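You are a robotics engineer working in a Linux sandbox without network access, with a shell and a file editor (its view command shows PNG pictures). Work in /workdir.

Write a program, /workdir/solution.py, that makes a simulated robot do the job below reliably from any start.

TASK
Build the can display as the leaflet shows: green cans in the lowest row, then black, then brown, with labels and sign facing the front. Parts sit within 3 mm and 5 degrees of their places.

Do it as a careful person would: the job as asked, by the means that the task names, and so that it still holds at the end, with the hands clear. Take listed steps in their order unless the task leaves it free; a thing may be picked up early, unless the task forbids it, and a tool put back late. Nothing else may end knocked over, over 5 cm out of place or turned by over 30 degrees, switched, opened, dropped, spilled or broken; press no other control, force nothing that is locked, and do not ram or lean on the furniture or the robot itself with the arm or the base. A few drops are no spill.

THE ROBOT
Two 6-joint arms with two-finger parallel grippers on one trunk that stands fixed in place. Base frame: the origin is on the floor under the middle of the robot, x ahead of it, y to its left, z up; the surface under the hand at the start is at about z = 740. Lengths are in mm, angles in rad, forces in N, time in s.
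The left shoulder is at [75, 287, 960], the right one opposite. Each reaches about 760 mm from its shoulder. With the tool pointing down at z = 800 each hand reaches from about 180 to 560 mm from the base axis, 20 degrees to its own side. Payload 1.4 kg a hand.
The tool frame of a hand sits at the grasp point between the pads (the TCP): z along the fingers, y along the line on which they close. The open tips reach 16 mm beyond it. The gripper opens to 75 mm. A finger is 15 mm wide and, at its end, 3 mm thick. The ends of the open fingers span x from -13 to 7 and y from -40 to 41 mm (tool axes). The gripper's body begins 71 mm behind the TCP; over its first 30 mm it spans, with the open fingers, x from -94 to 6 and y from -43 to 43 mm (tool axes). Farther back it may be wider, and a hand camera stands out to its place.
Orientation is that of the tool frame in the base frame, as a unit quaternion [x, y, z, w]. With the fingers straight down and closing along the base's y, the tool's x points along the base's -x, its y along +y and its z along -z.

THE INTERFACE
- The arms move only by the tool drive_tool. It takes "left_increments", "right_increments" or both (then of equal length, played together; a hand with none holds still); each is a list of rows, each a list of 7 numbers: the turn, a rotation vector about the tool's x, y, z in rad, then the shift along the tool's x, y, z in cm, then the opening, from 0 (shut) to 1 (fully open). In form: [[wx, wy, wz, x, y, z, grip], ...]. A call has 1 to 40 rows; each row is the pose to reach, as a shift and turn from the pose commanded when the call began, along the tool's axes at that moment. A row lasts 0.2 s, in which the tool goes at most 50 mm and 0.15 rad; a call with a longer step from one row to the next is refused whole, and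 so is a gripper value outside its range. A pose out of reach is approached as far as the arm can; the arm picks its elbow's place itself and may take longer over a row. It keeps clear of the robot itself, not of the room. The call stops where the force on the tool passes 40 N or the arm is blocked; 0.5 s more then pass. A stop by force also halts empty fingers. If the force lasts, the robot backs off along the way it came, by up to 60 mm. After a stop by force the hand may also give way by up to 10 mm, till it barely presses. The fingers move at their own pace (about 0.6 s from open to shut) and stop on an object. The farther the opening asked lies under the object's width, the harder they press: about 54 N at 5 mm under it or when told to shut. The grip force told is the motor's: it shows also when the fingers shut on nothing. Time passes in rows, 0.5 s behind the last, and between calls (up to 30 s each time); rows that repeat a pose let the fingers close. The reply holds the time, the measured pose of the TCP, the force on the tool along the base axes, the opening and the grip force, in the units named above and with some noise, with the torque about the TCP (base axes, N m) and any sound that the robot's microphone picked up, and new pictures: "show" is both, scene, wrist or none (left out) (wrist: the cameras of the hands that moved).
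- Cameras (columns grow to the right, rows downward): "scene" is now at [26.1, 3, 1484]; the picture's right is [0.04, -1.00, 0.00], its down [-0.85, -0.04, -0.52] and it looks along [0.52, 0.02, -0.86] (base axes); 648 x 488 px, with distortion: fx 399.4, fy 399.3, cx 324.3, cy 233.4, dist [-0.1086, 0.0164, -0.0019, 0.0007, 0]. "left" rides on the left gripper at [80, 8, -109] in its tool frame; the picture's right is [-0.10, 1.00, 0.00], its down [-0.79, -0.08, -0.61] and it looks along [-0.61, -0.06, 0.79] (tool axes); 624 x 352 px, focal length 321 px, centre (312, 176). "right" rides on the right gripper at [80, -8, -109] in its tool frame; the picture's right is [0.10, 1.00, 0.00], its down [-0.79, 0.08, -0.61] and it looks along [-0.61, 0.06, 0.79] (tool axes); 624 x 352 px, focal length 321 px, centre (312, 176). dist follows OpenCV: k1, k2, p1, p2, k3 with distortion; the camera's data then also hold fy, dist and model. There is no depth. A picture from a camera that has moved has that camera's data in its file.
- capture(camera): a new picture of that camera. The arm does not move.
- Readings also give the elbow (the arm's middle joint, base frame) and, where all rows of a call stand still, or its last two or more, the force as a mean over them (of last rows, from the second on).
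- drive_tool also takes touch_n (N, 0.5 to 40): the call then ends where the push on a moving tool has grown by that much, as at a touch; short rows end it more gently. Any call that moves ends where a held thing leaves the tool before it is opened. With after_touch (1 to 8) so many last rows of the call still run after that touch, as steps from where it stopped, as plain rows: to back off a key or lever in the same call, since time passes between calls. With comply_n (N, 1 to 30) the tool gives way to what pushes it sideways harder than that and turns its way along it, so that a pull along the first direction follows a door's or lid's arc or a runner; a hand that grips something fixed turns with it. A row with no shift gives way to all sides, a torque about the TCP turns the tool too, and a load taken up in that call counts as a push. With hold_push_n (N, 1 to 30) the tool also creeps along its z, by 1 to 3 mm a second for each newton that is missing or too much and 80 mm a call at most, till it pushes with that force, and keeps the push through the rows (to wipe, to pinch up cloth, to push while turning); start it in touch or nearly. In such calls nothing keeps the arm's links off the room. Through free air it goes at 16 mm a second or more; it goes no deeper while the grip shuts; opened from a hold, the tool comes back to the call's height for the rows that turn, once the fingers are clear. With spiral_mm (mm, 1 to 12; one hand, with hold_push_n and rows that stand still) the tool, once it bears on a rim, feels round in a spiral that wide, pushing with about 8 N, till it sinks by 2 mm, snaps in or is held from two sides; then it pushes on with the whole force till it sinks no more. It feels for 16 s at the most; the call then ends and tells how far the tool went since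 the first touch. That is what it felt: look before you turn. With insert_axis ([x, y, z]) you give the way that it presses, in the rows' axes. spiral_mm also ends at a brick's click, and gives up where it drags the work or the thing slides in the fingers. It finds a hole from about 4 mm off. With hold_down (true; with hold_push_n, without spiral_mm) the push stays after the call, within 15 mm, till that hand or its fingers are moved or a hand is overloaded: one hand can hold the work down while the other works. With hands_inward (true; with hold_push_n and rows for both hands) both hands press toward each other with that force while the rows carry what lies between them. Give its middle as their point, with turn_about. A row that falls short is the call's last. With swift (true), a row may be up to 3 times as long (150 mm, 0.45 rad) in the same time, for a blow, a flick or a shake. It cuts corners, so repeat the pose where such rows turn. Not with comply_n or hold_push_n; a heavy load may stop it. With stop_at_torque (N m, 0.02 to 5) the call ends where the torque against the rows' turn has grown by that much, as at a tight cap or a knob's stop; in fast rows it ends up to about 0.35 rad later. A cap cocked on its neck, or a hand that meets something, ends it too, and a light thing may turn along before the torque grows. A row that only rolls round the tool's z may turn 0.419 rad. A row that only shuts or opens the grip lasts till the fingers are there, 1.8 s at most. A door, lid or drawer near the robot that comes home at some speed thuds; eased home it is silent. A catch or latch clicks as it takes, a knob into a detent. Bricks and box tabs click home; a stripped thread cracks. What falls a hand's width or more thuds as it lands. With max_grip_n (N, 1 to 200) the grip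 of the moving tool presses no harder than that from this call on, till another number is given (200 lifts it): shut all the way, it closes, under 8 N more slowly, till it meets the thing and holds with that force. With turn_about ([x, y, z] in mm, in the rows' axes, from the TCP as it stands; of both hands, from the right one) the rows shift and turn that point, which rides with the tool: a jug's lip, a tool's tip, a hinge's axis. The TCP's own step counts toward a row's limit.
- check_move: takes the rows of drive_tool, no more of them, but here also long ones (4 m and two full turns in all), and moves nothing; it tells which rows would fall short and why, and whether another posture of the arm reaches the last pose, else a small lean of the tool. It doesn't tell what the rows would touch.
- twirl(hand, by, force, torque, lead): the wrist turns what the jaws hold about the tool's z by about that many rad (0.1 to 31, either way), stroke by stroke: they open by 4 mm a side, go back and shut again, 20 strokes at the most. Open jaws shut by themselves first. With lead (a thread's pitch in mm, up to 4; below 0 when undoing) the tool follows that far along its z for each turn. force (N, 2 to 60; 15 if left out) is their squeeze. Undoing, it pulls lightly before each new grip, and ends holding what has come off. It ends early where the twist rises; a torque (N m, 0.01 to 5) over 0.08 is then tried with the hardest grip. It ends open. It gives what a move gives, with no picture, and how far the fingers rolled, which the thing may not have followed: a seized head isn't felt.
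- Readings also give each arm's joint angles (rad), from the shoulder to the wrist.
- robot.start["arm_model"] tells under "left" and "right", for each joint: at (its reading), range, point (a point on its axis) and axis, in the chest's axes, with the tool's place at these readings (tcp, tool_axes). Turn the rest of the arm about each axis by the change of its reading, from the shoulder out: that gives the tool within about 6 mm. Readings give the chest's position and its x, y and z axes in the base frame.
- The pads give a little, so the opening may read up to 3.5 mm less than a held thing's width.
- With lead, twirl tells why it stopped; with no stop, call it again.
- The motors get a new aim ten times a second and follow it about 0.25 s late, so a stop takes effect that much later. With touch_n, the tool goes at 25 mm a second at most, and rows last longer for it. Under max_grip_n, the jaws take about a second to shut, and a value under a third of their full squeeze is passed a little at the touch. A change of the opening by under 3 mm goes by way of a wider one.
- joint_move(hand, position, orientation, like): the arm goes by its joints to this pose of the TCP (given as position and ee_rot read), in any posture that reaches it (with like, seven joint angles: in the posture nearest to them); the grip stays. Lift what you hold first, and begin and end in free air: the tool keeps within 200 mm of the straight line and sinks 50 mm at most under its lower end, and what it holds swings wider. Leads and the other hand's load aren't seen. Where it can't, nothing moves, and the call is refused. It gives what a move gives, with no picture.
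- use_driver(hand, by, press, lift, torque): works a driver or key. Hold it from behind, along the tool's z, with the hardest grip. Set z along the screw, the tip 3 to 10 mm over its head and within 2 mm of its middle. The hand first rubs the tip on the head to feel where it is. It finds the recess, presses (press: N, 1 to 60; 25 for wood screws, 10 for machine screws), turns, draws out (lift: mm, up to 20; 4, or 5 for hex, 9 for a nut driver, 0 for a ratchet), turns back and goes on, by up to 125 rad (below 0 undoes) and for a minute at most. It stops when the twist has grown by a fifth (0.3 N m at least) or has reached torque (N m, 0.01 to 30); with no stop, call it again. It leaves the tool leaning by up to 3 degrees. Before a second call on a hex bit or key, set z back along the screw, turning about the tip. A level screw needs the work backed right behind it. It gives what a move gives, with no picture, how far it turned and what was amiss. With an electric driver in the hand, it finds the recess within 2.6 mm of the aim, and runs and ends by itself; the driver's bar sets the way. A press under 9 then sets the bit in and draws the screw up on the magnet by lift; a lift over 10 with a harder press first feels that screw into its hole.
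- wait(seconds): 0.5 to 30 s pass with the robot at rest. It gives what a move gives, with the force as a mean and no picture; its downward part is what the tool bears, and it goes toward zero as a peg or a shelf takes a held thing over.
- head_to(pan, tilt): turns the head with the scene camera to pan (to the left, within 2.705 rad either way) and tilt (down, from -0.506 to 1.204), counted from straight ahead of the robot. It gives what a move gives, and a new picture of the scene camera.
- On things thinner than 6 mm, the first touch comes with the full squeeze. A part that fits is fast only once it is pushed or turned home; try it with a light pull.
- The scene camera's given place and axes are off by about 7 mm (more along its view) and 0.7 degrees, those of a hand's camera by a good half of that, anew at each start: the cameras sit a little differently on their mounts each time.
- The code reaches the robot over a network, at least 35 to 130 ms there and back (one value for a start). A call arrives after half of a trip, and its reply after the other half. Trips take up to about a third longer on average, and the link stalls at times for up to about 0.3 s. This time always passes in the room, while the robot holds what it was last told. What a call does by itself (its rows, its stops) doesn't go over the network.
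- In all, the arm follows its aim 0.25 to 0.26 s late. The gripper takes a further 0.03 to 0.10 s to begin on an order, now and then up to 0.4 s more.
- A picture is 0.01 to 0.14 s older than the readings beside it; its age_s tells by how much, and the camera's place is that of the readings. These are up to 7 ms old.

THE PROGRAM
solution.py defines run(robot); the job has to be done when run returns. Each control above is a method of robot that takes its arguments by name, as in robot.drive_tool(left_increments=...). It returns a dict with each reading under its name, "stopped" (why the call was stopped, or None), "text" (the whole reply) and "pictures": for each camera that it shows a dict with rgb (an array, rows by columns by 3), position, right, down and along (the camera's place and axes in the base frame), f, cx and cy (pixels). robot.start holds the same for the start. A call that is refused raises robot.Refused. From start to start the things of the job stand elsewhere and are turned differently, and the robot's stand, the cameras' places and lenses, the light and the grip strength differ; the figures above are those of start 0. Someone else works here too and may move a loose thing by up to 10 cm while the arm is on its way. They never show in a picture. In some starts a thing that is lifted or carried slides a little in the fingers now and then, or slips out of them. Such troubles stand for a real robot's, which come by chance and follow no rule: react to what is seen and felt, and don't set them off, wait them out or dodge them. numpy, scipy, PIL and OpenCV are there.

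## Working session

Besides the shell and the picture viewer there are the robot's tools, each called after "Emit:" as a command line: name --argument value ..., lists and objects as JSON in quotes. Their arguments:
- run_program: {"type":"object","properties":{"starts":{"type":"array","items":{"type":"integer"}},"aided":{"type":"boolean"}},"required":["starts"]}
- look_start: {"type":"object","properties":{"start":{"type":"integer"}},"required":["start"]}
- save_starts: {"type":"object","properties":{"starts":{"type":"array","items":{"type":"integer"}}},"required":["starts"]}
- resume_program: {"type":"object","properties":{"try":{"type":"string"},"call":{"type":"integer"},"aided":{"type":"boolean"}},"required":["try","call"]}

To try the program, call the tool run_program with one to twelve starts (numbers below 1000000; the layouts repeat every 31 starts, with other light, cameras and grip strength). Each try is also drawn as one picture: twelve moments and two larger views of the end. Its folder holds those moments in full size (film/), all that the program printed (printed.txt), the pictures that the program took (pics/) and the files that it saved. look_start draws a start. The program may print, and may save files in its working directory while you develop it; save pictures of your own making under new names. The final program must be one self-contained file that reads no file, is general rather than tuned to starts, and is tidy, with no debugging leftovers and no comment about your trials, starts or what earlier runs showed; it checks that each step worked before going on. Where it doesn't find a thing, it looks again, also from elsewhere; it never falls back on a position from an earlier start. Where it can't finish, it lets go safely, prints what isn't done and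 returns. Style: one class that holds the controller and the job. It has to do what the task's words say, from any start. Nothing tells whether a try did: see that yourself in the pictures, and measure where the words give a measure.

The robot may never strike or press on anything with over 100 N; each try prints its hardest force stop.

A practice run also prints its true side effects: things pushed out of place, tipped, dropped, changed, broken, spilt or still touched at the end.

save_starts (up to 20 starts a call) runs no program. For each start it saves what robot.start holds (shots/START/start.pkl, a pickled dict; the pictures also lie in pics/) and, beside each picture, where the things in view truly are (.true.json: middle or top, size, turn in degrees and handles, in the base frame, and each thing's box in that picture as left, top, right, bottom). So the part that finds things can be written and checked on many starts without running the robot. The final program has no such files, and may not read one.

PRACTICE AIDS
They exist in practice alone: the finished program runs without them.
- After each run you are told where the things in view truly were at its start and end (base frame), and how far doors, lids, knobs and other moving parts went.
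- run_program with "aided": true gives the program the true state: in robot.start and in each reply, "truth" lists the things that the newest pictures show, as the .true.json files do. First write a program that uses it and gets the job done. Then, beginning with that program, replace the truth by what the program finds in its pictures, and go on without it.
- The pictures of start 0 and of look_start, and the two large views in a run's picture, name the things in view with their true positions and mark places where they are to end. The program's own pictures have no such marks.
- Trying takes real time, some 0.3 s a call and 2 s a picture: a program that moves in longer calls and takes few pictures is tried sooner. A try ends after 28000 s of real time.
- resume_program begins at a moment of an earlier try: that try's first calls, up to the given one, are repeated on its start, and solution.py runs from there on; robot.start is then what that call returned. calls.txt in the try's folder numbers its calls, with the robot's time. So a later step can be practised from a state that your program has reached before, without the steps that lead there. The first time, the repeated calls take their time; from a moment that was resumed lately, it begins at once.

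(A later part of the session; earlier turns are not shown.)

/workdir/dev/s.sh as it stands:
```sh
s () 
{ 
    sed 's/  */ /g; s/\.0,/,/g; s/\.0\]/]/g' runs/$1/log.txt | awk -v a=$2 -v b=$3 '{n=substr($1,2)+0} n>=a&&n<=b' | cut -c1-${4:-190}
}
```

```bash
cd /workdir; cat src/f_move.py; cat dev/harness.py
```

```text
    # ---- moving an arm

    def joints_for(self, hand, tools):
        """The true joint angles for these poses of the tool, and how far (rad) they keep from the limits."""
        errors = self.errors(hand)
        joints, elbow = solve_arm(hand.arm, inverse(self.root(hand)) @ tools @ inverse(nudge(errors[SLACK])))
        return joints, np.minimum(self.leeway(hand, joints), elbow - LEAST_BEND)

    def leeway(self, hand, joints):
        read = joints - (error_terms(hand.arm, joints, 0.0) * self.errors(hand)[ERRORS]).sum(axis=-2)
        return np.minimum(read - hand.arm.limits[:, 0], hand.arm.limits[:, 1] - read).min(axis=-1) - 0.05

    def load_lag(self, hand, joints, wrench=None):
        """How far the joints give way under what the hand holds and under a force and moment on it."""
        frames, load = link_frames(hand.arm, joints), np.zeros_like(joints)
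        if wrench is not None:
            load += torques(hand.arm, frames, 6, NONE, wrench[..., None, :3])
            load += (joint_axes(hand.arm, frames)[0] * wrench[..., None, 3:]).sum(axis=-1)
        if hand.held is not None:
            shape = hand.held.shape
            load += torques(hand.arm, frames, 6, apply(hand.held.pose, shape.middle), -9.81 * shape.kg * EZ)
        return load / STIFFNESS

    def aims_for(self, hand, path, wrench=None):
        """The commands under which the joints truly take this path, against friction and load.

        A joint is led by its friction while it moves. Till then it is left in the middle of its dead band.
        """
        give = self.load_lag(hand, path, wrench)
        last, hand.way, ways = self.true_joints(hand), np.full(6, STILL), []
        for joints in path - give + self.load_lag(hand, path):
            moves = np.abs(joints - last) > 0.002
            hand.way, last = np.where(moves, joints > last, hand.way), np.where(moves, joints, last)
            ways.append(hand.way)
        lag, read = np.vstack([hand.lags, hand.lags.mean(axis=0)])[np.array(ways), range(6)] + give, path
        for _ in range(2):
            read = path - (error_terms(hand.arm, read, lag) * self.errors(hand)[ERRORS]).sum(axis=-2)
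        return read - lag

    def drive(self, hand, aims, grips=None):
        """Plays joint commands as rows of drive_tool."""
        def tool_at(joints):
            return shift(*hand.arm.root) @ link_frames(hand.arm, joints)[6]

        rows, last, grip = [], hand.aim, hand.grip
        for aim, next_grip in zip(aims, grips or [hand.grip] * len(aims)):
            aim = np.clip(aim, hand.arm.limits[:, 0] + 0.005, hand.arm.limits[:, 1] - 0.005)
            step = offset(tool_at(last), tool_at(aim))
            count = int(max(norm(step[:3]) / 47, norm(step[3:]) / 0.142)) + 1
            rows += [(last + (aim - last) * (i + 1) / count, grip if i + 1 < count else next_grip) for i in range(count)]
            last, grip = aim, next_grip
        for first in range(0, len(rows), 40):
            chunk, increments = rows[first:first + 40], []
            for aim, grip in chunk:
                step = offset(hand.command, tool_at(aim))
                increments.append([float(value) for value in (*step[3:], *step[:3] / 10, grip / FULL_OPENING)])
            reply = self.robot.drive_tool(**{hand.name + '_increments': increments})
            hand.aim, hand.grip = chunk[-1]
            hand.command = tool_at(hand.aim)
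            self.take_readings(reply)
            if reply.get('stopped'):
                raise RuntimeError(f"the {hand.name} arm stopped: {reply['stopped']}")
            if 'out of reach' in reply['text']:
                self.shyness += 6
                self.regain_command(hand, reply)
                raise RuntimeError(f'the {hand.name} arm fell short')

    def regain_command(self, hand, reply):
        """After a row that fell short the commanded pose is unknown, so a known one is set by joint_move."""
        hand.aim, hand.command = hand.joints, shift(*hand.arm.root) @ link_frames(hand.arm, hand.joints)[6]
        for away in (0, 10, 25):
            tool = shift(away, 0, away) @ hand.command
            try:
                moved = self.robot.joint_move(hand=hand.name, position=tool[:3, 3].tolist(),
                                              orientation=Rotation.from_matrix(tool[:3, :3]).as_quat().tolist(),
                                              like=list(reply[hand.name + '_joint angles']))
            except self.robot.Refused:
                continue
            hand.aim, hand.command = solve_arm(hand.arm, shift(*-hand.arm.root) @ tool)[0], tool
            return self.take_readings(moved)

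    def follow(self, hand, path, free=True):
        """Takes the joints along a path, the slow wrist ahead, and lets them come to rest.

        In free air, their lag then tells their friction.
        """
        aims = self.aims_for(hand, np.array(path))
        aims[:-1, 3:] += WRIST_LEAD * np.diff(path, axis=0)[:, 3:]
        moved = np.flatnonzero(hand.way != STILL)
        ways, rest = (hand.way[moved], moved), aims[-1].copy()
        rest[moved] += (hand.lags - hand.lags.mean(axis=0))[ways]
        self.drive(hand, [*aims, *[aims[-1]] * 3, rest])
        if free:
            lag = (hand.joints - aims[-1] - self.load_lag(hand, hand.joints))[moved]
            surprise = np.clip(lag, FRICTION_LAG[ways] - 0.035, FRICTION_LAG[ways] + 0.035) - hand.lags[ways]
            hand.lags[:, moved] += 0.2 * surprise
            hand.lags[ways] += 0.45 * surprise

    def glide(self, hand, tools, step=8.0, free=True):
        """Takes the tool straight from pose to pose, so many mm in a row."""
        way = [self.where(hand)]
        for tool in tools:
            way += between(way[-1], tool, step, step / 130)
        joints, leeway = self.joints_for(hand, np.array(way[1:]))
        if leeway.min() < -0.25:
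            raise RuntimeError(f'the {hand.name} arm cannot reach that far')
        self.follow(hand, joints, free)

    def line_up(self, hand, tool, toe, weights, height=0.0):
        """Brings the tool this high over a pose, so that the shoulder joint alone would lower it through that pose.

        The joints stick and slip, so each correction moves as few of them as will do. Gives the
        joints at the pose, and how far the shoulder joint turns for a mm of descent.
        """
        for attempt in range(9):
            now = self.true_joints(hand)
            tools = self.links(hand, now + np.vstack([np.zeros(6), np.eye(6) / 1000]))[:, 6] @ toe
            miss, *moved = (weights * offset(tool @ toe, t) for t in tools)
            rates, sink = 1000 * (np.array(moved) - miss).T, np.eye(6)[SHOULDER] / 1000 / (tools[0] - tools[1 + SHOULDER])[Z, 3]
            options = []
            for used in product(*[(1,) if joint == SHOULDER else (0, 1) for joint in range(6)]):
                step = -np.linalg.lstsq(rates * used, miss, rcond=None)[0] * used
                scatter = np.delete(rates, Z, axis=0) * used * SCATTER
                options.append((((miss + rates @ step) ** 2).sum() + (scatter ** 2).sum() + 0.1 * sum(used), step))
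            step = min(options, key=lambda option: option[0])[1]
            left = step[SHOULDER] / sink[SHOULDER]
            if abs(left - height) > 4 and attempt < 6:
                path = np.linspace(now, self.joints_for(hand, tool)[0] - height * sink, int(abs(left - height) / 6) + 3)[1:]
            elif np.count_nonzero(step) > 1 and attempt < 8:
                step = np.sign(step) * np.maximum(np.abs(step), 0.0021)
                path = [now + step * (np.arange(6) != SHOULDER)]
            else:
                return now + left * sink, sink
            self.follow(hand, path)

    def press(self, hand, stops, pushes, toe):
        """Moves slowly from posture to posture, while the point toe of the tool comes to push with these forces."""
        stops, pushes = np.vstack([self.true_joints(hand), stops]), np.vstack([NONE, pushes])
        marks = self.marks(hand, stops)
        rows = np.maximum(norm(np.diff(marks, axis=0)).max(axis=1) / 3.5, norm(np.diff(pushes, axis=0)) / 0.35).astype(int) + 1
        path, forces = (np.vstack([[*np.linspace(a, b, count + 1)[1:], b, b] for a, b, count in zip(ends, ends[1:], rows)])
                        for ends in (stops, -pushes))
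        moments = np.cross(self.links(hand, path)[:, 6, :3, :3] @ toe, forces)
        self.drive(hand, self.aims_for(hand, path, np.c_[forces, moments]))

    def set_grip(self, hand, opening):
        """Moves the fingers, after taking the strain out of the joints."""
        if abs(opening - hand.grip) > 0.5:
            self.drive(hand, [hand.joints] * 3, [hand.grip, opening, opening])

    # ---- finding a way

    def obstacles(self, *without):
        """All solids but the table, the parts in a hand and those named."""
        skip = {part.number for part in (*without, *(hand.held for hand in self.hands)) if part is not None}
        trunk = solids_of(TRUNK + np.outer((-1, 1), (self.shyness,) * 3), shift())
        return self.in_room(self.room.solids + self.room.rest) + trunk + self.solids(
            [part for part in self.parts if part.number not in skip and not part.lost])

    def clearance(self, hand, joints, solids, apart=45.0):
        """How far the arm and what it holds keep from the table, the solids and the other arm."""
        frames = self.links(hand, joints)
        centres, radii = arm_balls(frames, hand.opening)
        if hand.held is not None:
            hull = apply(hand.held.pose, hand.held.shape.hull)
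            centres = np.concatenate([centres, apply(frames[:, 6], hull)], axis=1)
            radii = np.concatenate([radii, np.zeros(len(hull))])
        gaps = np.minimum(distances(centres, solids), centres[..., Z] - TABLE)
        other = self.other(hand)
        middles, sizes = self.balls(other)
        middles, sizes = middles[FINGERS - 1::2], sizes[FINGERS - 1::2] + apart + self.shyness
        gaps = np.minimum(gaps, (norm(centres[:, :, None] - middles) - sizes).min(axis=2))
        return (gaps - radii).min(axis=1)

    def other(self, hand):
        return self.left if hand is self.right else self.right

    def route(self, hand, goal, solids):
        """A chain of postures to the goal: short, well clear of everything, and low under a load."""
        wanted = 24 + min(self.unsureness(hand), 20)
        ends = np.array([self.true_joints(hand), goal])
        tools = self.links(hand, np.linspace(*ends, 4))[:, 6]
        lifts = [shift(-back, 0, up) @ tools for up in (15, 40, 80, 130, 200) for back in (0, up / 2, up)]
        lifted, leeway = self.joints_for(hand, np.vstack(lifts))
        shares = self.random.uniform(-0.1, 1.1, (40, 1))
        strays = ends[0] + shares * (ends[1] - ends[0]) + self.random.normal((0, -0.15, 0, 0, 0, 0), 0.25, (40, 6))
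        nodes = np.vstack([lifted[leeway > 0], strays[self.leeway(hand, strays) > 0]])
        nodes = np.vstack([ends, nodes[self.clearance(hand, nodes, solids) > 8]])
        marks, end_gaps = self.marks(hand, nodes), self.clearance(hand, ends, solids)
        lengths = norm(marks[:, None] - marks).max(axis=2) + 100 * np.abs(nodes[:, None] - nodes).max(axis=2)
        high = 1 + np.maximum(marks[:, 0, Z] - TABLE - 100, 0) / (1000 if hand.held is None else 400)
        plain = lengths * (high[:, None] + high) / 2 + 40
        costs, tried = 1.5 * plain, np.zeros(plain.shape, bool)

        def cheapest(table):
            before, chain = dijkstra(table, indices=0, return_predecessors=True)[1], [1]
            while chain[0] > 0:
                chain.insert(0, before[chain[0]])
            return chain if chain[0] == 0 else []

        for _ in range(600):
            chain = cheapest(costs)
            untried = [(a, b) for a, b in zip(chain, chain[1:]) if not tried[a, b]]
            for a, b in untried:
                joints = np.linspace(nodes[a], nodes[b], int(lengths[a, b] / 16) + 3)
                gaps = self.clearance(hand, joints, solids)
                away = norm(self.marks(hand, joints)[:, None] - marks[:2]).max(axis=2)
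                short = np.minimum((end_gaps + away / 4).min(axis=1), wanted) - gaps
                passable = (gaps > np.minimum((end_gaps - 2 + away / 30).min(axis=1), 6)).all()
                costs[a, b] = costs[b, a] = passable * plain[a, b] * (1 + np.mean(np.maximum(short, 0) ** 2) / 10)
                tried[a, b] = tried[b, a] = True
                if not passable:
                    break
            if not untried:
                break
        chain = cheapest(costs * tried)
        if not chain:
            raise RuntimeError(f'no clear way for the {hand.name} arm')
        return nodes[chain]

    def unsureness(self, hand):
        return np.sqrt(np.trace(self.doubt(self.room, hand)[:3, :3]))

    def marks(self, hand, joints):
        """Three points that ride with the tool, to measure how far apart postures are."""
        return apply(self.links(hand, joints)[:, 6], [(0, 0, 0), (90, 0, -110), (0, 90, 0)])

    def travel(self, hand, tool):
        """Takes the tool to a pose by a clear way, gently at each corner and where the way is tight."""
        solids, path = self.obstacles(), []
        chain = self.route(hand, self.joints_for(hand, tool)[0], solids)
        for a, b in zip(chain, chain[1:]):
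            joints = np.linspace(a, b, 25)
            tools = self.links(hand, joints)[:, 6]
            steps = np.array([offset(*pair) for pair in zip(tools, tools[1:])])
            steps = np.maximum(norm(steps[:, :3]), 300 * norm(steps[:, 3:])) + 1e-6
            ramp = np.minimum(np.cumsum(steps), np.cumsum(steps[::-1])[::-1])
            pace = np.clip(self.clearance(hand, joints[1:], solids), 12, 36 if hand.held is None else 30)
            rows = np.append(0, np.cumsum(steps / np.minimum(pace, 6 + 3 * np.sqrt(ramp))))
            shares = np.interp(np.linspace(0, rows[-1], int(rows[-1]) + 2)[1:], rows, np.linspace(0, 1, 25))
            path += [a + (b - a) * share for share in shares]
        self.follow(hand, path)

    def park(self, hand):
        """Brings a hand out of the head's sight and the other arm's way."""
        tool = shift(240, 360 * hand.side, 1080) @ spin(Z, 0.3 * hand.side) @ spin(Y, -0.6) @ DOWN
        if norm(self.where(hand)[:3, 3] - tool[:3, 3]) > 60:
            self.travel(hand, tool)

    def viewpoints(self, hand, middle, apart=45.0):
        """Free poses of a hand from which its camera looks at a point, and its joints there."""
        heading = np.arctan2(*(middle - hand.arm.root)[1::-1])
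        sight = hand.mount[:3, :3] @ unit((0, -0.2, 1))
        tools = np.array([shift(*middle) @ spin(Z, heading + turn * RAD) @ spin(Y, -tilt * RAD) @ DOWN
                          @ shift(*-hand.mount[:3, 3] - far * sight)
                          for turn in range(-100, 101, 20) for tilt in range(-30, 50, 15) for far in (260, 330, 400)])
        joints, leeway = self.joints_for(hand, tools)
        usable = (leeway > 0.05) & (self.clearance(hand, joints, self.obstacles(), apart) > 30 + min(self.unsureness(hand), 25))
        return tools[usable], joints[usable]

    def peek(self, hand, points, normal=None, count=1):
        """Looks at some points through a hand's camera, from where it sees the most of them."""
        (tools, joints), solids = self.viewpoints(hand, points.mean(axis=0)), self.obstacles()
        merits, (centres, radii) = np.zeros(len(tools)), self.balls(self.other(hand))
        for i, camera in enumerate(tools @ hand.mount):
            eye = camera[:3, 3]
            shown = in_picture(hand.field, apply(inverse(camera), points))
            shown &= ~behind_solids(eye, points, solids, -1) & ~behind_balls(eye, points, centres, radii)
            facing = 1.0 if normal is None else np.maximum(unit(eye - points) @ normal - 0.2, 0)
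            merits[i] = np.mean(shown * facing / np.sqrt(norm(eye - points)))
        merits *= self.random.uniform(0.85, 1, len(tools)) / (1 + 0.15 * joints[:, 5] ** 2)
        view = None
        for _ in range(count if merits.any() else 0):
            away = norm(self.marks(hand, joints) - self.marks(hand, hand.joints[None])).max(axis=1)
            best = tools[np.argmax(merits / (1 + away / 1500))]
            self.travel(hand, best)
            view = self.look(hand)
            merits *= np.minimum(norm(tools[:, :3, :3] - best[:3, :3]).max(axis=1), 0.5)
        return view

    def take_post(self, hand, part):
        """Puts a hand where its camera will tell best how a part lies to the base."""
        t, field = self.where(part), Record(parent=hand, **vars(hand.field))
        others = [other for other in self.known(*STOCK) if other is not part and (other is self.base or other.place)]
        known = inverse(4 * self.doubt(self.base, part) + np.diag(spread(1, 0.5) ** 2))

        def information(camera, thing):
            where = self.where(thing)
            edges = self.visible_edges(field, camera, thing.shape, where, thing)
            _, normals, rates = edge_pixels(field, edges, inverse(camera) @ where)
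            rates = np.einsum('ni,nij->nj', normals, rates) @ adjoint(inverse(where) @ t)
            return rates.T @ rates / max(2, len(edges) / 30) * (len(edges) > 30)

        def error(tool):
            own, rest = (inverse(sum(information(tool @ hand.mount, thing) for thing in things) + np.diag(doubt ** -2))
                         for things, doubt in (([part], spread(50, 30)), (others, spread(3, 0.7))))
            return np.diag(inverse(inverse(own + rest) + known)) @ (1, 1, 1, 3000, 8000, 8000)

        tools, joints = self.viewpoints(hand, apply(t, part.shape.middle * (1, 1, 0.5)), 85.0)
        some = self.random.permutation(len(tools))[:50]
        if len(some):
            self.travel(hand, tools[min(some, key=lambda i: error(tools[i]) * (1 + 0.1 * joints[i, 5] ** 2))])


# ======== dev harness
import zlib, pickle, time, traceback, os
np.set_printoptions(precision=1,suppress=True,linewidth=200)
NAMES={'display base':'base','stepped side':'side','three-well shelf':'long row','two-well shelf':'short row','header sign':'sign'}
T0=time.time(); WALL={}
class Proxy:
    def __init__(s,r,n=0): s.r=r; s.start=r.start; s.Refused=r.Refused; s.n=n; s.t=0; s.truth={}; s.last=None; s.say=lambda *a:0
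    def __getattr__(s,k):
        f=getattr(s.r,k)
        def g(**a):
            if time.time()-T0>60*globals().get('LIMIT',75): raise OSError('dev limit')
            t0=time.time(); r=f(**a); WALL[k]=WALL.get(k,0)+time.time()-t0; s.n+=1; s.t=r.get('t',s.t); s.last=r
            if r.get('truth'): s.truth=r['truth']
            odd=[l for l in r['text'].split('\n') if not l.startswith(('t:','left_','right_','chest','head pan','truth','left joints allow','right joints allow')) and l.strip()]
            if odd and k!='capture' and hasattr(s,'say'): s.say('TEXT',' | '.join(odd)[:400])
            return r
        return g
def tparts(T):
    return [(NAMES.get(t['name'],'can'),t) for t in T if t['name'] in NAMES or 'slim' in t['name']]
def nm(p): return '%s%d'%(p.shape.kind[:4],p.number)
class Dev(DisplayBuilder):
    lv=0; fits=[]
    def say(s,*a): print('[%d %.0fs]'%(s.robot.n,s.robot.t),*a,file=s.logf,flush=True)
    def snap(s):
        d={k:v for k,v in vars(s).items() if k not in('robot','logf','fits','wk','tr')}; pickle.dump(d,open('snap_%d.pkl'%s.robot.n,'wb'))
    def fit_part(s,v,p,*a):
        f=super().fit_part(v,p,*a)
        if f: s.fits.append((p,f))
        return f
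    def look(s,c):
        s.fits=[]; d=pickle.dumps({k:v for k,v in vars(s).items() if k not in('robot','logf','fits','wk','tr')}); v=super().look(c)
        p=dict(s.robot.last['pictures'][c.name]); p['rgb']=cv2.imencode('.png',p['rgb'])[1]; pickle.dump((zlib.compress(d,1),c.name,p,s.robot.truth),open('look_%d.pkl'%s.robot.n,'wb'))
        L={p.number:(p,f) for p,f in s.fits}
        held=[h.held for h in s.hands if h.held is not None]
        if globals().get('LOOKS') or v.missed or any(p.number not in v.seen and c is not s.head for p in held): s.say('  look',c.name,len(v.seen),'seen;',*['%s%s%.2f/%.2f/%.0f'%(nm(p),':' if f.good else '*',f.share,f.lead,f.surprise) for p,f in L.values() if not f.good or p in held])
        vars(v).pop('solids',None); im=np.clip(v.image*np.where(v.mask,1,.6)[...,None],0,255).astype(np.uint8)[:,:,::-1]; k=1.5
        im=cv2.resize(im,None,fx=k,fy=k,interpolation=cv2.INTER_CUBIC); C=s.where(v)
        for p in s.parts:
            if p.lost: continue
            t=s.where(p); e=s.visible_edges(v,C,p.shape,t,p); col=(0,255,0) if p.number in v.seen else (0,0,255) if p.number in v.missed else (255,0,255)
            for u in project(v,apply(inverse(C)@t,e[:,0])): cv2.circle(im,tuple(np.round(((u+.5)*k-.5)*16).astype(int)),11,col,-1,cv2.LINE_AA,4)
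        im=im[::-1,::-1].copy() if v.parent is not None else im; cv2.putText(im,str(s.robot.n),(5,25),0,.8,(0,255,255),2)
        cv2.imwrite('v%04d.jpg'%s.robot.n,im,[1,88]); return v
    def truth_of(s,p):
        c=[t for k,t in tparts(s.robot.truth) if k==p.shape.kind]
        if not c: return None
        w=apply(s.where(p),p.shape.boxes.reshape(-1,3)); w=(w.min(0)+w.max(0))/2; t=min(c,key=lambda t:norm(w-t['centre']))
        return t if norm(w-t['centre'])<60 else None
    def tell(s,p):
        t=s.truth_of(p); w=s.where(p)
        return '%s est %s yaw %.1f tilt %.1f'%(nm(p),w[:3,3],yaw_of(w)/RAD,tilt_of(w)/RAD)+('' if t is None else ' TRUE %s %s %s z%s'%(t['centre'],t['yaw'],t['tilt'],t['foot_top_z']))
    def persist(s,step,*a):
        s.snap(); (step==s.fill or step==s.set_base) and s.say('STEP',a[0].name if a else step.__name__); super().persist(step,*a)
    def free_hands(s):
        s.snap(); super().free_hands()
    def reach_for(s,h,p,g):
        G=GRASPS[p.shape.kind]; s.say(' reach',h.name,s.tell(p),'grasp',g,G.tools[g][:3,3],'tilt %.0f'%(180-tilt_of(G.tools[g])/RAD))
        super().reach_for(h,p,g); v=offset(G.tools[g],s.relation(p,h)[0]); s.say('  shut %.1f off'%h.opening,v[:3],v[3:]/RAD)
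    def line_up(s,h,tool,toe,w,height=0.):
        n=s.robot.n; r=super().line_up(h,tool,toe,w,height); v=offset(tool@toe,s.links(h,r[0])[6]@toe)
        if height: s.say('   lined',s.robot.n-n,v[:3],v[3:]/RAD,s.tell(h.held or s.base).partition('TRUE')[2])
        return r
    def work_in(s,h,pl,stray):
        s.tr=[]; s.wk=(h,pl); s.pressed=False
        try: r=super().work_in(h,pl,stray)
        finally: s.wk=None
        s.say('  work',r,*s.tr,s.tell(h.held).partition('TRUE')[2]); return r
    wk=None
    def toe(s):
        h,pl=s.wk; w=WAYS_IN[pl.kind]; t=inverse(pl.pose)@s.relation(pl.parent,h.held)[0]
        return '(%.1f %.1f %.1f|%.0f %.0f %.0f)'%(*(apply(t,w.toe)-w.toe),*offset(shift(),t)[3:]/RAD)
    def press(s,*a):
        super().press(*a); s.pressed=True
    def watch(s,h,*c):
        super().watch(h,*c)
        if s.wk and s.pressed: s.tr.append(s.toe())
    def take_post(s,h,p):
        t=time.process_time(); super().take_post(h,p); s.say('  post',(s.where(h)@h.mount)[:3,3]-s.where(p)[:3,3],'cpu %.1f'%(time.process_time()-t))
    def miss(s,p,pl):
        m=super().miss(p,pl)
        s.say('  miss %s %.1f %.1f %.1f'%(nm(p),*m),*s.off(p,pl)); return m
    def off(s,p,pl,at=np.eye(4)):
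        v=offset(at,inverse(pl.pose)@s.relation(pl.parent,p)[0]); return v[:3],v[3:]/RAD,s.tell(p).partition('TRUE')[2]
    def let_go(s,h):
        p=h.held; super().let_go(h); s.say(' let go',s.tell(p))
    def inspect(s):
        s.snap(); s.say('INSPECT'); r=super().inspect(); s.say('INSPECTED',r); return r
    def lay_flat(s,p,w):
        super().lay_flat(p,w)
        if s.dr and globals().get('VERB'): s.say('     ',s.tell(p))
    def shunt(s,p,spot): s.say(' shunt',nm(p),spot[:2,3],'%.0f tilt %.0f'%(yaw_of(spot)/RAD,tilt_of(spot)/RAD)); super().shunt(p,spot)
    def insert(s,h,pl):
        s.pl=pl; s.snap(); s.say(' insert',pl.name); D=globals().get('DROPS',{})
        for k in [k for k in D if pl.name.startswith(k)]: s.park(s.other(h)); arm_drop(s,D.pop(k))
        super().insert(h,pl)
    def locate(s,p):
        s.say(' locate',nm(p),s.where(p)[:3,3]); super().locate(p); s.say(' located',s.tell(p),'top %.2f'%p.top)
    def find_fallen(s,o,c,p,near,reach):
        r=super().find_fallen(o,c,p,near,reach); s.say('  hint',apply(near,p.shape.middle),'-> %.2f'%r[0],apply(r[1],p.shape.middle),'tilt %.0f'%(tilt_of(r[1])/RAD)); return r
    def stand_up(s,p): s.say(' stand up',s.tell(p),'top %.2f'%p.top); super().stand_up(p)
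    def drag(s,h,g,way):
        s.snap(); s.say(' drag',len(way),way[-1][:2,3],'%.0f'%(yaw_of(way[-1])/RAD)); s.dr=(s.relation(s.base,h)[0],way); super().drag(h,g,way); s.dr=None; s.say(' dragged',s.tell(s.base))
    dr=None
    def drive(s,h,aims,grips=None):
        super().drive(h,aims,grips)
        if globals().get('VERB'): s.say('    J',np.round(h.joints,3).tolist(),'aim',np.round(h.aim,3).tolist(),h.command[:3,3],s.robot.last[h.name+'_contact_force'],s.robot.last[h.name+'_moment'])
        if s.dr and grips is None and globals().get('VERB'):
            t=s.where(h)@inverse(s.dr[0]); fr=link_frames(h.arm,h.joints); ax,pv=joint_axes(h.arm,fr); J=np.c_[np.cross(ax,fr[6,:3,3]-pv),ax]
            w=np.linalg.solve(J,(h.joints-h.aim-h.lags[h.way,range(6)])*STIFFNESS)
            s.say('   at',t[:3,3],'yaw %.1f tilt %.1f open %.1f'%(yaw_of(t)/RAD,tilt_of(t)/RAD,h.opening),'F',w[:3],'M',w[3:].round(-1))
    def explore(s):
        super().explore(); s.say('surveyed',len(s.parts),'room %.0f %.0f'%(s.room.front,s.room.left),*['%s:%.2f'%(nm(p),p.front) for p in s.parts if p.front],*[s.colour_of(p) for p in s.of_kind('can')])
_print=print
def start_dev(robot,snap=None):
    global print
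    if snap:
        b=Dev.__new__(Dev); vars(b).update(pickle.load(open('/workdir/runs/%s/snap_%d.pkl'%snap,'rb'))); b.robot=Proxy(robot,snap[1])
        vars(b).setdefault('backdrop',None); vars(b).setdefault('setbacks',0); vars(b).setdefault('shyness',0.)
        for p in b.parts: p.shape=SHAPES[p.shape.kind]; vars(p).setdefault('fallen',False); vars(p).setdefault('top',FREE)
        for old,new in zip(b.places,make_places()): old.pose=new.pose
    else: b=Dev(Proxy(robot))
    b.logf=open('log.txt','w'); b.robot.say=b.say
    def print(*a,**k):
        if not k: b.say('PRINT',*a); _print('[%d]'%b.robot.n,*a)
        else: _print(*a,**k)
    return b
def run(robot):
    b=start_dev(robot,globals().get('SNAP'))
    try: main(b)
    except Exception: b.say(traceback.format_exc()); _print(traceback.format_exc()[-150:])
    b.snap(); _print('wall %.0f cpu %.0f'%(time.time()-T0,time.process_time()),{k:round(v) for k,v in WALL.items()},'calls',b.robot.n,'t',b.robot.t,'placed',sum(p.part is not None for p in b.places))
def arm_drop(b,row):
    """the next long move with a held part lets go at this row"""
    r=b.robot; f=Proxy.__getattr__(r,'drive_tool')
    def g(**a):
        (k,rows),=a.items(); h=b.left if k[0]=='l' else b.right
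        if h.held is None or len(rows)<12: return f(**a)
        del r.drive_tool; n=min(row,len(rows)-1); rows=[x[:6]+[min(1,(h.width+9)/75) if i>=n-2 else x[6]] for i,x in enumerate(rows[:n+1])]
        rows+=[rows[-1]]*3
        if h.held.shape.pale: up=h.command[2,:3]*2; rows+=[rows[-1][:3]+(np.array(rows[-1][3:6])+up*j).tolist()+rows[-1][6:] for j in (1,2,2)]
        t=h.command@nudge(np.r_[np.array(rows[-1][3:6])*10,rows[-1][:3]])
        b.take_readings(f(**{k:rows+[rows[-1][:6]+[0]]*2})); h.command=t; h.aim=solve_arm(h.arm,shift(*-h.arm.root)@t)[0]
        b.say('DROPPED',nm(h.held),b.where(h.held)[:3,3]); raise RuntimeError('dropped')
    r.drive_tool=g
```

```bash
cd /workdir; cat src/b_arm.py; cat dev/fk2.py; ls runs/037_start9 | head -30; ls runs/037_start9/snap* | tr '\n' ' '
```

```text
# ------------------------------------------------------------------ the arms

JOINTS = [0, 1, 3, 4, 5, 6]
JOINT_AXES = (Z, Y, Y, Y, X, Z)
LINK_MASSES = ((1, (132, 0, 0), 1.4), (2, (126, 0, 0), 1.0), (3, (0, 0, -74), 0.45),
               (4, (0, 0, -35), 0.4), (6, (-40, 0, -90), 0.65))
STIFFNESS = np.array([80, 80, 80, 5, 5, 5]) * 1000.0
FRICTION_LAG = np.array([[9, 27, 22, 22, 15, 15], [-9, -19, -22, -20, -16, -15]]) / 1000
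SCATTER = np.array([2.0, 0.0, 5.0, 3.0, 3.0, 2.5]) / 1000
SHOULDER, STILL = 1, 2
WRIST_LEAD = 0.8
LEAST_BEND = 0.12
FULL_OPENING = 75.0
TIP = 15.5
DOWN = spin(Y, np.pi)

# Balls (x, y, z, radius) that fill a finger, with y counted from its pad, and the rest of a hand.
FINGER_BALLS = np.array([
    (4.5, 1, 14.5, 1), (-4.5, 1, 14.5, 1), (5, 2, 7, 2), (-3, 2, 7, 2), (-10, 2, 7, 2),
    (5, 2.5, -2, 2.5), (-6, 2.5, -2, 2.5), (-17, 2.5, -2, 2.5), (5, 3.5, -14, 3.5),
    (-6, 3.5, -14, 3.5), (-16, 3.5, -14, 3.5), (-26, 3.5, -14, 3.5), (2, 7, -32, 7),
    (-18, 7, -32, 7), (-38, 7, -32, 7), (-2, 11, -54, 11), (-26, 11, -54, 11), (-52, 11, -54, 11)])
PALM_BALLS = np.array(
    [(x, y, -86, 17) for x in (-9, -33, -56, -79) for y in (-33, -11, 11, 33)]
    + [(-45, 0, z, 36) for z in (-125, -165)]
    + [(87, 0, -117, 25), (50, 0, -135, 12), (20, 0, -140, 12)])
FINGERS = 2 * len(FINGER_BALLS)


def arm_geometry(start, name):
    """The arm as a chain of plain turns and shifts, from the model that the robot tells."""
    model = start['arm_model'][name]
    at, limits, point, axis = (np.array(model[key], float)[JOINTS] for key in ('at', 'range', 'point', 'axis'))
    outward = np.cross(axis[1], EZ)
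    outward *= np.sign(outward @ (point[1] - point[0]))
    heading = np.arctan2(outward[1], outward[0])
    plane = inverse(shift(*point[0]) @ spin(Z, heading))
    p, a = apply(plane, point), axis @ plane[:3, :3].T
    sign = np.sign([a[0, Z], a[1, Y], a[2, Y], a[3, Y], a[4, X], a[5, Z]])
    a = a * sign[:, None]
    pitch = [np.arctan2(-v[Z], v[X]) for v in (p[2] - p[1], p[3] - p[2], a[4])]
    angles = np.array([heading, *np.diff(pitch, prepend=0), -np.arcsin(a[5, Y]), at[5] * sign[5]])
    drop = (p[4] - p[3]) @ np.cross(a[4], EY)
    links = [shift(), shift(p[1, X], 0, p[1, Z]), shift(norm(p[2] - p[1])), shift(norm(p[3] - p[2])),
             shift(z=drop), shift(), shift()]
    arm = Record(root=point[0] + start['chest position'], sign=sign, zero=angles - at * sign,
                 limits=limits, links=links)
    limits[2] = np.sort((np.maximum(limits[2] * sign[2] + arm.zero[2], LEAST_BEND) - arm.zero[2]) * sign[2])
    tool = pose(np.array(model['tcp']) - point[0], Rotation.from_matrix(np.transpose(model['tool_axes'])).as_matrix())
    links[6] = inverse(link_frames(arm, at)[5]) @ tool
    return arm


def link_frames(arm, joints):
    """The frames of the six links and of the tool, seen from the arm's root."""
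    angles = joints * arm.sign + arm.zero
    frames, t = [], np.eye(4)
    for i, axis in enumerate(JOINT_AXES):
        t = t @ arm.links[i] @ spin(axis, angles[..., i])
        frames.append(t)
    return np.stack(frames + [t @ arm.links[6]], axis=-3)


def solve_arm(arm, tool):
    """The joints that give these tool poses, and how far (rad) the elbow is from stretched."""
    wrist = tool @ inverse(arm.links[6])
    x, y, z = np.moveaxis(wrist[..., :3, 3], -1, 0)
    heading = np.arctan2(y, x)
    r = spin(Z, -heading) @ wrist
    pitch = np.arctan2(r[..., 0, 2], r[..., 2, 2])
    upper, fore, drop = arm.links[2][X, 3], arm.links[3][X, 3], arm.links[4][Z, 3]
    out = np.hypot(x, y) - arm.links[1][X, 3] - drop * np.sin(pitch)
    up = z - arm.links[1][Z, 3] - drop * np.cos(pitch)
    elbow = np.arccos(np.clip((out ** 2 + up ** 2 - upper ** 2 - fore ** 2) / (2 * upper * fore), -1, 1))
    shoulder = -np.arctan2(up, out) - np.arctan2(fore * np.sin(elbow), upper + fore * np.cos(elbow))
    angles = np.stack([heading, shoulder, elbow, pitch - shoulder - elbow,
                       -np.arcsin(np.clip(r[..., 1, 2], -1, 1)), np.arctan2(r[..., 1, 0], r[..., 1, 1])], axis=-1)
    middle = arm.limits.mean(axis=1)
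    return middle + wrap((angles - arm.zero) * arm.sign - middle), elbow


def joint_axes(arm, frames):
    """The directions of the six joint axes and a point on each."""
    axes = np.stack([frames[..., i, :3, axis] for i, axis in enumerate(JOINT_AXES)], axis=-2)
    return axes * arm.sign[:, None], frames[..., :6, :3, 3]


def torques(arm, frames, link, point, force):
    """The joint torques (N mm) of a force that acts on this point of a link."""
    axes, pivots = joint_axes(arm, frames)
    where = apply(frames[..., link, :, :], [point])
    return (axes * np.cross(where - pivots, force)).sum(axis=-1) * (np.arange(6) <= link)


def error_terms(arm, joints, lag):
    """What a joint's true angle may differ by from its reading: a constant, flex, sag and play."""
    frames = link_frames(arm, joints)
    weight = sum(torques(arm, frames, link, point, -9.81 * kg * EZ) for link, point, kg in LINK_MASSES)
    lag = lag * np.ones_like(joints)
    return np.stack([np.ones_like(lag), lag, weight / 1000, np.tanh(lag / 0.01)], axis=-2)


def arm_balls(frames, opening):
    """Centres and radii of balls that fill the arm: the fingers first, the upper arm last."""
    hand = np.vstack([FINGER_BALLS, FINGER_BALLS * (1, -1, 1, 1), PALM_BALLS])
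    groups = ((6, hand), (3, np.array([(20, 0, -70, 40), (0, 0, 0, 42)])),
              (2, np.array([(x, 0, 0, 42) for x in range(0, 250, 50)])),
              (1, np.array([(x, 0, 0, 45) for x in (150, 200)])))
    centres = np.concatenate([apply(frames[..., link, :, :], balls[:, :3]) for link, balls in groups], axis=-2)
    half = np.asarray(opening)[..., None, None] / 2 * frames[..., 6, None, :3, Y]
    centres[..., :FINGERS, :] += half * np.repeat([1, -1], FINGERS // 2)[:, None]
    return centres, np.concatenate([balls[:, 3] for _, balls in groups])
__name__='x'
exec(open('/workdir/dev/fake.py').read())
import copy
_p=print; R=np.random.default_rng(int(sys.argv[2]))
kind=sys.argv[1]
for n in map(int,sys.argv[3:]):
    B=b=Fk(n); print=print_; b.persist(b.set_base); i={'side':int(R.integers(2)),'sign':5,'can':int(R.integers(6,14)),'up':8}[kind]
    for pl in b.places[:i]: b.persist(b.fill,pl)
    pl=b.places[i]; keep=b
    for rep in range(5):
        B=b=copy.deepcopy(keep); b.log=[]; pl=b.places[i]; p=min([q for q in b.loose(pl.kind) if q.col==pl.colour],key=lambda q:-b.where(q)[Y,3]); b.random=np.random.default_rng(rep)
        goal=b.where(b.base)@pl.pose; H=b.relief(p)
        for _ in range(500):
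            u=R.uniform(0.2,1.0); xy=(1-u)*b.where(p)[:2,3]+u*goal[:2,3]+R.normal(0,50,2); face=R.choice([-1,1])
            if kind=='can': t=flat(*xy,R.uniform(0,6.3))@STANDING@spin(Z,R.uniform(0,6.3))
            elif kind=='up': t=flat(*xy,0)@spin(X,np.pi)
            else: t=flat(*xy,(1-u)*yaw_of(b.where(p))+u*(yaw_of(b.where(p))+wrap(yaw_of(goal)-yaw_of(b.where(p))))+R.normal(0,.3))@spin(X,face*np.pi/2)
            hull=apply(t,p.shape.hull); hs=H[cells_of(hull)]
            if np.mean(hs==hs.max())>.6 and (hs.max()<741 or 764<hs.max()<766) and hull[:,X].min()>200: break
        else: continue
        t=shift(z=hs.max()-hull[:,Z].min())@t; p.pose=t; p.fallen=True; t0=time.time()
        if kind=='up':
            fl=about(p.shape.middle,spin(X,np.pi)); p.pose=t@fl; p.top=-1
            def look(c,p=p,b=b):
                if p.top<0 and p.parent is None and tilt_of(p.pose)>TOPPLED: p.top=1; b.turn_belief(p,fl)
                return Fk.look(b,c)
            b.look=look; b.find_front=lambda p:0
        try: b.persist(b.fill,pl); r='OK'
        except Exception as e: r='FAIL '+(str(e) if isinstance(e,TimeoutError) else traceback.format_exc())
        L=[x for j,x in enumerate(b.log) if j==0 or x!=b.log[j-1]]
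        _p(n,i,np.round(apply(t,p.shape.middle)),'up',np.round(t[:2,Z],1),'face',face,r,'%.0fs'%(time.time()-t0),' '.join(L)[:200],flush=True)
calls.txt
film
film.png
log.txt
look_100.pkl
look_103.pkl
look_104.pkl
look_106.pkl
look_108.pkl
look_11.pkl
look_110.pkl
look_115.pkl
look_118.pkl
look_119.pkl
look_123.pkl
look_125.pkl
look_13.pkl
look_131.pkl
look_136.pkl
look_138.pkl
look_140.pkl
look_142.pkl
look_144.pkl
look_146.pkl
look_149.pkl
look_15.pkl
look_150.pkl
look_151.pkl
look_153.pkl
look_154.pkl
runs/037_start9/snap_0.pkl runs/037_start9/snap_103.pkl runs/037_start9/snap_113.pkl runs/037_start9/snap_118.pkl runs/037_start9/snap_13.pkl runs/037_start9/snap_134.pkl runs/037_start9/snap_149.pkl runs/037_start9/snap_150.pkl runs/037_start9/snap_166.pkl runs/037_start9/snap_17.pkl runs/037_start9/snap_187.pkl runs/037_start9/snap_197.pkl runs/037_start9/snap_199.pkl runs/037_start9/snap_22.pkl runs/037_start9/snap_228.pkl runs/037_start9/snap_244.pkl runs/037_start9/snap_26.pkl runs/037_start9/snap_265.pkl runs/037_start9/snap_276.pkl runs/037_start9/snap_296.pkl runs/037_start9/snap_309.pkl runs/037_start9/snap_311.pkl runs/037_start9/snap_328.pkl runs/037_start9/snap_346.pkl runs/037_start9/snap_356.pkl runs/037_start9/snap_374.pkl runs/037_start9/snap_386.pkl runs/037_start9/snap_412.pkl runs/037_start9/snap_425.pkl runs/037_start9/snap_445.pkl runs/037_start9/snap_455.pkl runs/037_start9/snap_457.pkl runs/037_start9/snap_475.pkl runs/037_start9/snap_492.pkl runs/037_start9/snap_5.pkl runs/037_start9/snap_509.pkl runs/037_start9/snap_526.pkl runs/037_start9/snap_543.pkl runs/037_start9/snap_560.pkl runs/037_start9/snap_577.pkl runs/037_start9/snap_578.pkl runs/037_start9/snap_64.pkl runs/037_start9/snap_75.pkl runs/037_start9/snap_78.pkl runs/037_start9/snap_88.pkl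 runs/037_start9/snap_9.pkl 
```

```bash
cd /workdir; . dev/s.sh; s 037_start9 446 510 170; echo; s 037_start4 395 440 170; echo; s 037_start7 450 493 170; echo; s 037_start1 365 444 170
```

```text
[446 954s] look scene 7 seen; can14*0.14/0.05/14 can11*0.17/0.07/0 side5*0.33/1.00/0
[446 954s] reach right can8 est [ 400.6 -251.4 740.1] yaw -22.8 tilt 0.0 TRUE [405, -251, 768] -24.0 0 z[740, 796] grasp 57 [ 0. 0. 38.] tilt 30
[453 975s] shut 52.1 off [-1. 2.3 1.4] [-0.5 -0.1 -0.4]
[455 977s] insert brown can 2 of the top row
[456 983s] DROPPED can8 [ 384.1 -120.2 876.4]
[456 983s] PRINT Setback: dropped
[457 985s] PRINT Setback: a part slipped out of the right hand
[457 985s] locate can8 [ 384.1 -120.2 876.4]
[459 989s] located can8 est [293.8 -95.1 740. ] yaw 142.0 tilt 0.0 TRUE [299, -95, 768] -168.0 180 z[740, 796] top 0.07
[465 1007s] look right 7 seen; sign6*0.03/1.00/0 can12*0.34/1.00/0
[475 1033s] stand up can8 est [293.7 -95.2 740. ] yaw 144.0 tilt 0.0 TRUE [299, -95, 768] -168.0 180 z[740, 796] top -2.46
[475 1033s] PRINT Setback: no can is within reach
[476 1033s] look scene 11 seen; side5*0.46/1.00/1 can11*0.25/0.00/5
[492 1087s] stand up can8 est [293.6 -95.1 740. ] yaw 144.0 tilt 0.0 TRUE [299, -95, 768] -168.0 180 z[740, 796] top -4.97
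[492 1087s] PRINT Setback: no can is within reach
[509 1140s] stand up can8 est [293.5 -94.9 740. ] yaw 144.0 tilt 0.0 TRUE [299, -95, 768] -168.0 180 z[740, 796] top -7.57
[509 1140s] PRINT Setback: no can is within reach

[399 869s] shut 51.8 off [0.7 1.5 0.9] [-0. 0.1 -0. ]
[401 871s] look right 7 seen; can10*0.81/0.03/1
[401 871s] insert brown can 2 of the top row
[402 877s] DROPPED can10 [ 385. -107.9 905.1]
[402 877s] PRINT Setback: dropped
[403 878s] PRINT Setback: a part slipped out of the right hand
[403 878s] locate can10 [ 385. -107.9 905.1]
[405 882s] located can10 est [290.4 -34.7 740. ] yaw 0.0 tilt 0.0 top 0.10
[408 889s] look right 6 seen; can10*0.44/1.00/1
[416 913s] look right 6 seen;
[418 916s] look right 6 seen;
[421 925s] look left 9 seen; can11*0.30/0.16/6
[421 925s] PRINT Setback: no can is within reach
[422 925s] look scene 11 seen; side5*0.45/1.00/0 shor3*0.24/1.00/0
[425 938s] look right 6 seen;
[428 947s] look left 9 seen; can11*0.24/0.00/6
[433 960s] look right 6 seen; can10*0.49/1.00/1
[435 962s] look right 6 seen; can10*0.46/1.00/2
[438 972s] look left 8 seen; can12*0.33/1.00/1
[438 972s] PRINT Setback: no can is within reach
[439 972s] look scene 10 seen; side5*0.31/1.00/0 shor3*0.01/1.00/0

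[456 888s] shut 51.9 off [-1. 0.7 2.1] [-0.4 -0.5 -0.4]
[458 890s] look right 5 seen; base0*0.42/1.00/1 can8*0.78/0.01/1
[458 890s] insert brown can 2 of the top row
[459 896s] DROPPED can8 [ 387.3 -199.5 842.1]
[459 896s] PRINT Setback: dropped
[460 897s] PRINT Setback: a part slipped out of the right hand
[460 897s] locate can8 [ 387.3 -199.5 842.1]
[468 917s] hint [ 332.5 -350.4 767.1] -> 0.68 [ 332.3 -352.8 766.7] tilt 98
[470 925s] hint [ 570.8 -193.4 766.3] -> 0.29 [ 592.1 -144.3 766.4] tilt 90
[472 931s] hint [ 442.7 -153.7 935.7] -> 0.37 [ 442.6 -154.2 934.9] tilt 93
[474 937s] hint [ 368.6 -197.4 869.8] -> 0.40 [ 396.7 -297.7 782.1] tilt 85
[476 945s] look right 4 seen; base0*0.44/1.00/0 can12*0.14/0.01/1
[476 945s] located can8 est [ 331.6 -324.5 764.5] yaw -179.4 tilt 82.9 TRUE [340, -345, 767] 3.0 90 z[732, 801] top 0.25
[486 966s] stand up can8 est [ 331.9 -324.2 764.6] yaw -66.5 tilt 83.0 TRUE [340, -345, 767] 3.0 90 z[732, 801] top 0.60
[486 966s] PRINT Setback: no can is within reach
[487 966s] stand up can8 est [ 331.9 -324.2 764.6] yaw -66.5 tilt 83.0 TRUE [340, -345, 767] 3.0 90 z[732, 801] top 0.60
[487 966s] PRINT Setback: no can is within reach
[488 966s] stand up can8 est [ 331.9 -324.2 764.6] yaw -67.5 tilt 83.0 TRUE [340, -345, 767] 3.0 90 z[732, 801] top 0.73
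[488 966s] PRINT Setback: no can is within reach
[489 966s] stand up can8 est [ 331.9 -324.2 764.6] yaw -67.5 tilt 83.0 TRUE [340, -345, 767] 3.0 90 z[732, 801] top 0.73
[489 966s] PRINT Setback: no can is within reach
[490 966s] stand up can8 est [ 331.9 -324.2 764.6] yaw -67.5 tilt 83.0 TRUE [340, -345, 767] 3.0 90 z[732, 801] top 0.73
[490 966s] PRINT Setback: no can is within reach
[491 966s] stand up can8 est [ 331.9 -324.2 764.6] yaw -67.5 tilt 83.0 TRUE [340, -345, 767] 3.0 90 z[732, 801] top 0.87
[491 966s] PRINT Setback: no can is within reach
[492 966s] stand up can8 est [ 331.9 -324.2 764.6] yaw -67.5 tilt 83.0 TRUE [340, -345, 767] 3.0 90 z[732, 801] top 0.87
[492 966s] PRINT Setback: no can is within reach
[493 1066s] PRINT Not done: brown can 2 of the top row, black can 1 of the middle row, black can 2 of the middle row, black can 3 of the middle row, green can 1 of the lo

[368 811s] shut 51.9 off [ 0.4 -0.7 -0.4] [ 0.1 0.1 -0.1]
[370 814s] look right 2 seen; can13*0.81/0.01/2
[370 814s] insert brown can 2 of the top row
[371 820s] DROPPED can13 [ 464.7 -285.8 856.6]
[371 820s] PRINT Setback: dropped
[372 821s] PRINT Setback: a part slipped out of the right hand
[372 821s] locate can13 [ 464.7 -285.8 856.6]
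[380 842s] hint [ 499.4 -283.9 780.6] -> 0.68 [ 499.2 -275.9 779.9] tilt 94
[382 847s] hint [ 444.6 -293.6 780. ] -> 0.63 [ 499.4 -274.2 779.9] tilt 86
[384 853s] hint [ 452.5 -327.2 819.5] -> 0.62 [ 500.4 -273.7 779.8] tilt 85
[386 859s] hint [ 381.7 -304.2 884.8] -> 0.62 [ 499.9 -284.6 779.9] tilt 82
[388 866s] located can13 est [ 494.4 -305.3 786.8] yaw -1.1 tilt 91.3 TRUE [495, -279, 786] 175.0 90 z[749, 824] top 0.33
[389 866s] stand up can13 est [ 494.5 -305.2 786.8] yaw -141.1 tilt 91.2 TRUE [495, -279, 786] 175.0 90 z[749, 824] top 0.52
[389 866s] PRINT Setback: no can is within reach
[390 866s] stand up can13 est [ 494.6 -305.2 786.8] yaw -141.1 tilt 91.2 TRUE [495, -279, 786] 175.0 90 z[749, 824] top 0.70
[390 866s] PRINT Setback: no can is within reach
[391 866s] stand up can13 est [ 494.7 -305.1 786.8] yaw -141.0 tilt 91.2 TRUE [495, -279, 786] 175.0 90 z[749, 824] top 0.88
[391 866s] PRINT Setback: no can is within reach
[392 866s] stand up can13 est [ 494.7 -305.1 786.8] yaw -142.0 tilt 91.2 TRUE [495, -279, 786] 175.0 90 z[749, 824] top 1.07
[392 866s] shunt can13 [286.8 188. ] -174 tilt 90
[392 866s] reach right can13 est [ 494.7 -305.1 786.8] yaw -142.0 tilt 91.2 TRUE [495, -279, 786] 175.0 90 z[749, 824] grasp 575 [ 0. 0. 32.] tilt 115
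[398 932s] shut 51.9 off [ 0.3 -0.4 1.2] [ 0.1 -0.1 -0.3]
[406 954s] let go can13 est [291.6 189.5 769.9] yaw -174.1 tilt 89.0 TRUE [305, 211, 767] 141.0 90 z[729, 804]
[408 954s] look scene 13 seen; long1*0.05/1.00/0
[408 954s] stand up can13 est [289.7 190.9 768.1] yaw -176.8 tilt 89.2 TRUE [305, 211, 767] 141.0 90 z[729, 804] top 1.92
[408 954s] shunt can13 [295.1 206.3] 46 tilt 0
[408 954s] reach left can13 est [289.7 190.9 768.1] yaw -176.8 tilt 89.2 TRUE [305, 211, 767] 141.0 90 z[729, 804] grasp 143 [ 0. 0. 38.] tilt 50
[414 980s] shut 51.7 off [0.3 0.1 0.6] [0.1 0.1 0.1]
[415 983s] TEXT stopped in row 9 (left hand): the held thing left the tool; the commanded pose is now the measured one
[415 983s] PRINT Setback: the left arm stopped: stopped in row 9 (left hand): the held thing left the tool; the commanded pose is now the measured one
[416 984s] PRINT Setback: a part slipped out of the left hand
[416 984s] locate can13 [279.6 183.9 812.7]
[424 1005s] hint [293.9 221.1 768.1] -> 0.76 [297.1 212. 766.4] tilt 95
[426 1011s] located can13 est [280.2 191.1 767.6] yaw -38.1 tilt 88.5 TRUE [294, 210, 766] 144.0 90 z[729, 804] top 0.10
[429 1017s] stand up can13 est [280. 190.7 767. ] yaw -170.0 tilt 88.8 TRUE [294, 210, 766] 144.0 90 z[729, 804] top 0.77
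[429 1017s] shunt can13 [278.2 194.5] 48 tilt 0
[429 1017s] reach left can13 est [280. 190.7 767. ] yaw -170.0 tilt 88.8 TRUE [294, 210, 766] 144.0 90 z[729, 804] grasp 137 [ 0. 0. 38.] tilt 50
[435 1035s] shut 51.7 off [-0.8 0.6 2.9] [-0.2 0.2 0.2]
[442 1053s] let go can13 est [279.3 195.3 740.7] yaw 48.2 tilt 0.7 TRUE [276, 194, 768] 50.0 0 z[740, 796]
[444 1059s] PRINT Not done: brown can 2 of the top row, black can 1 of the middle row, black can 2 of the middle row, black can 3 of the middle row, green can 1 of the lo
```

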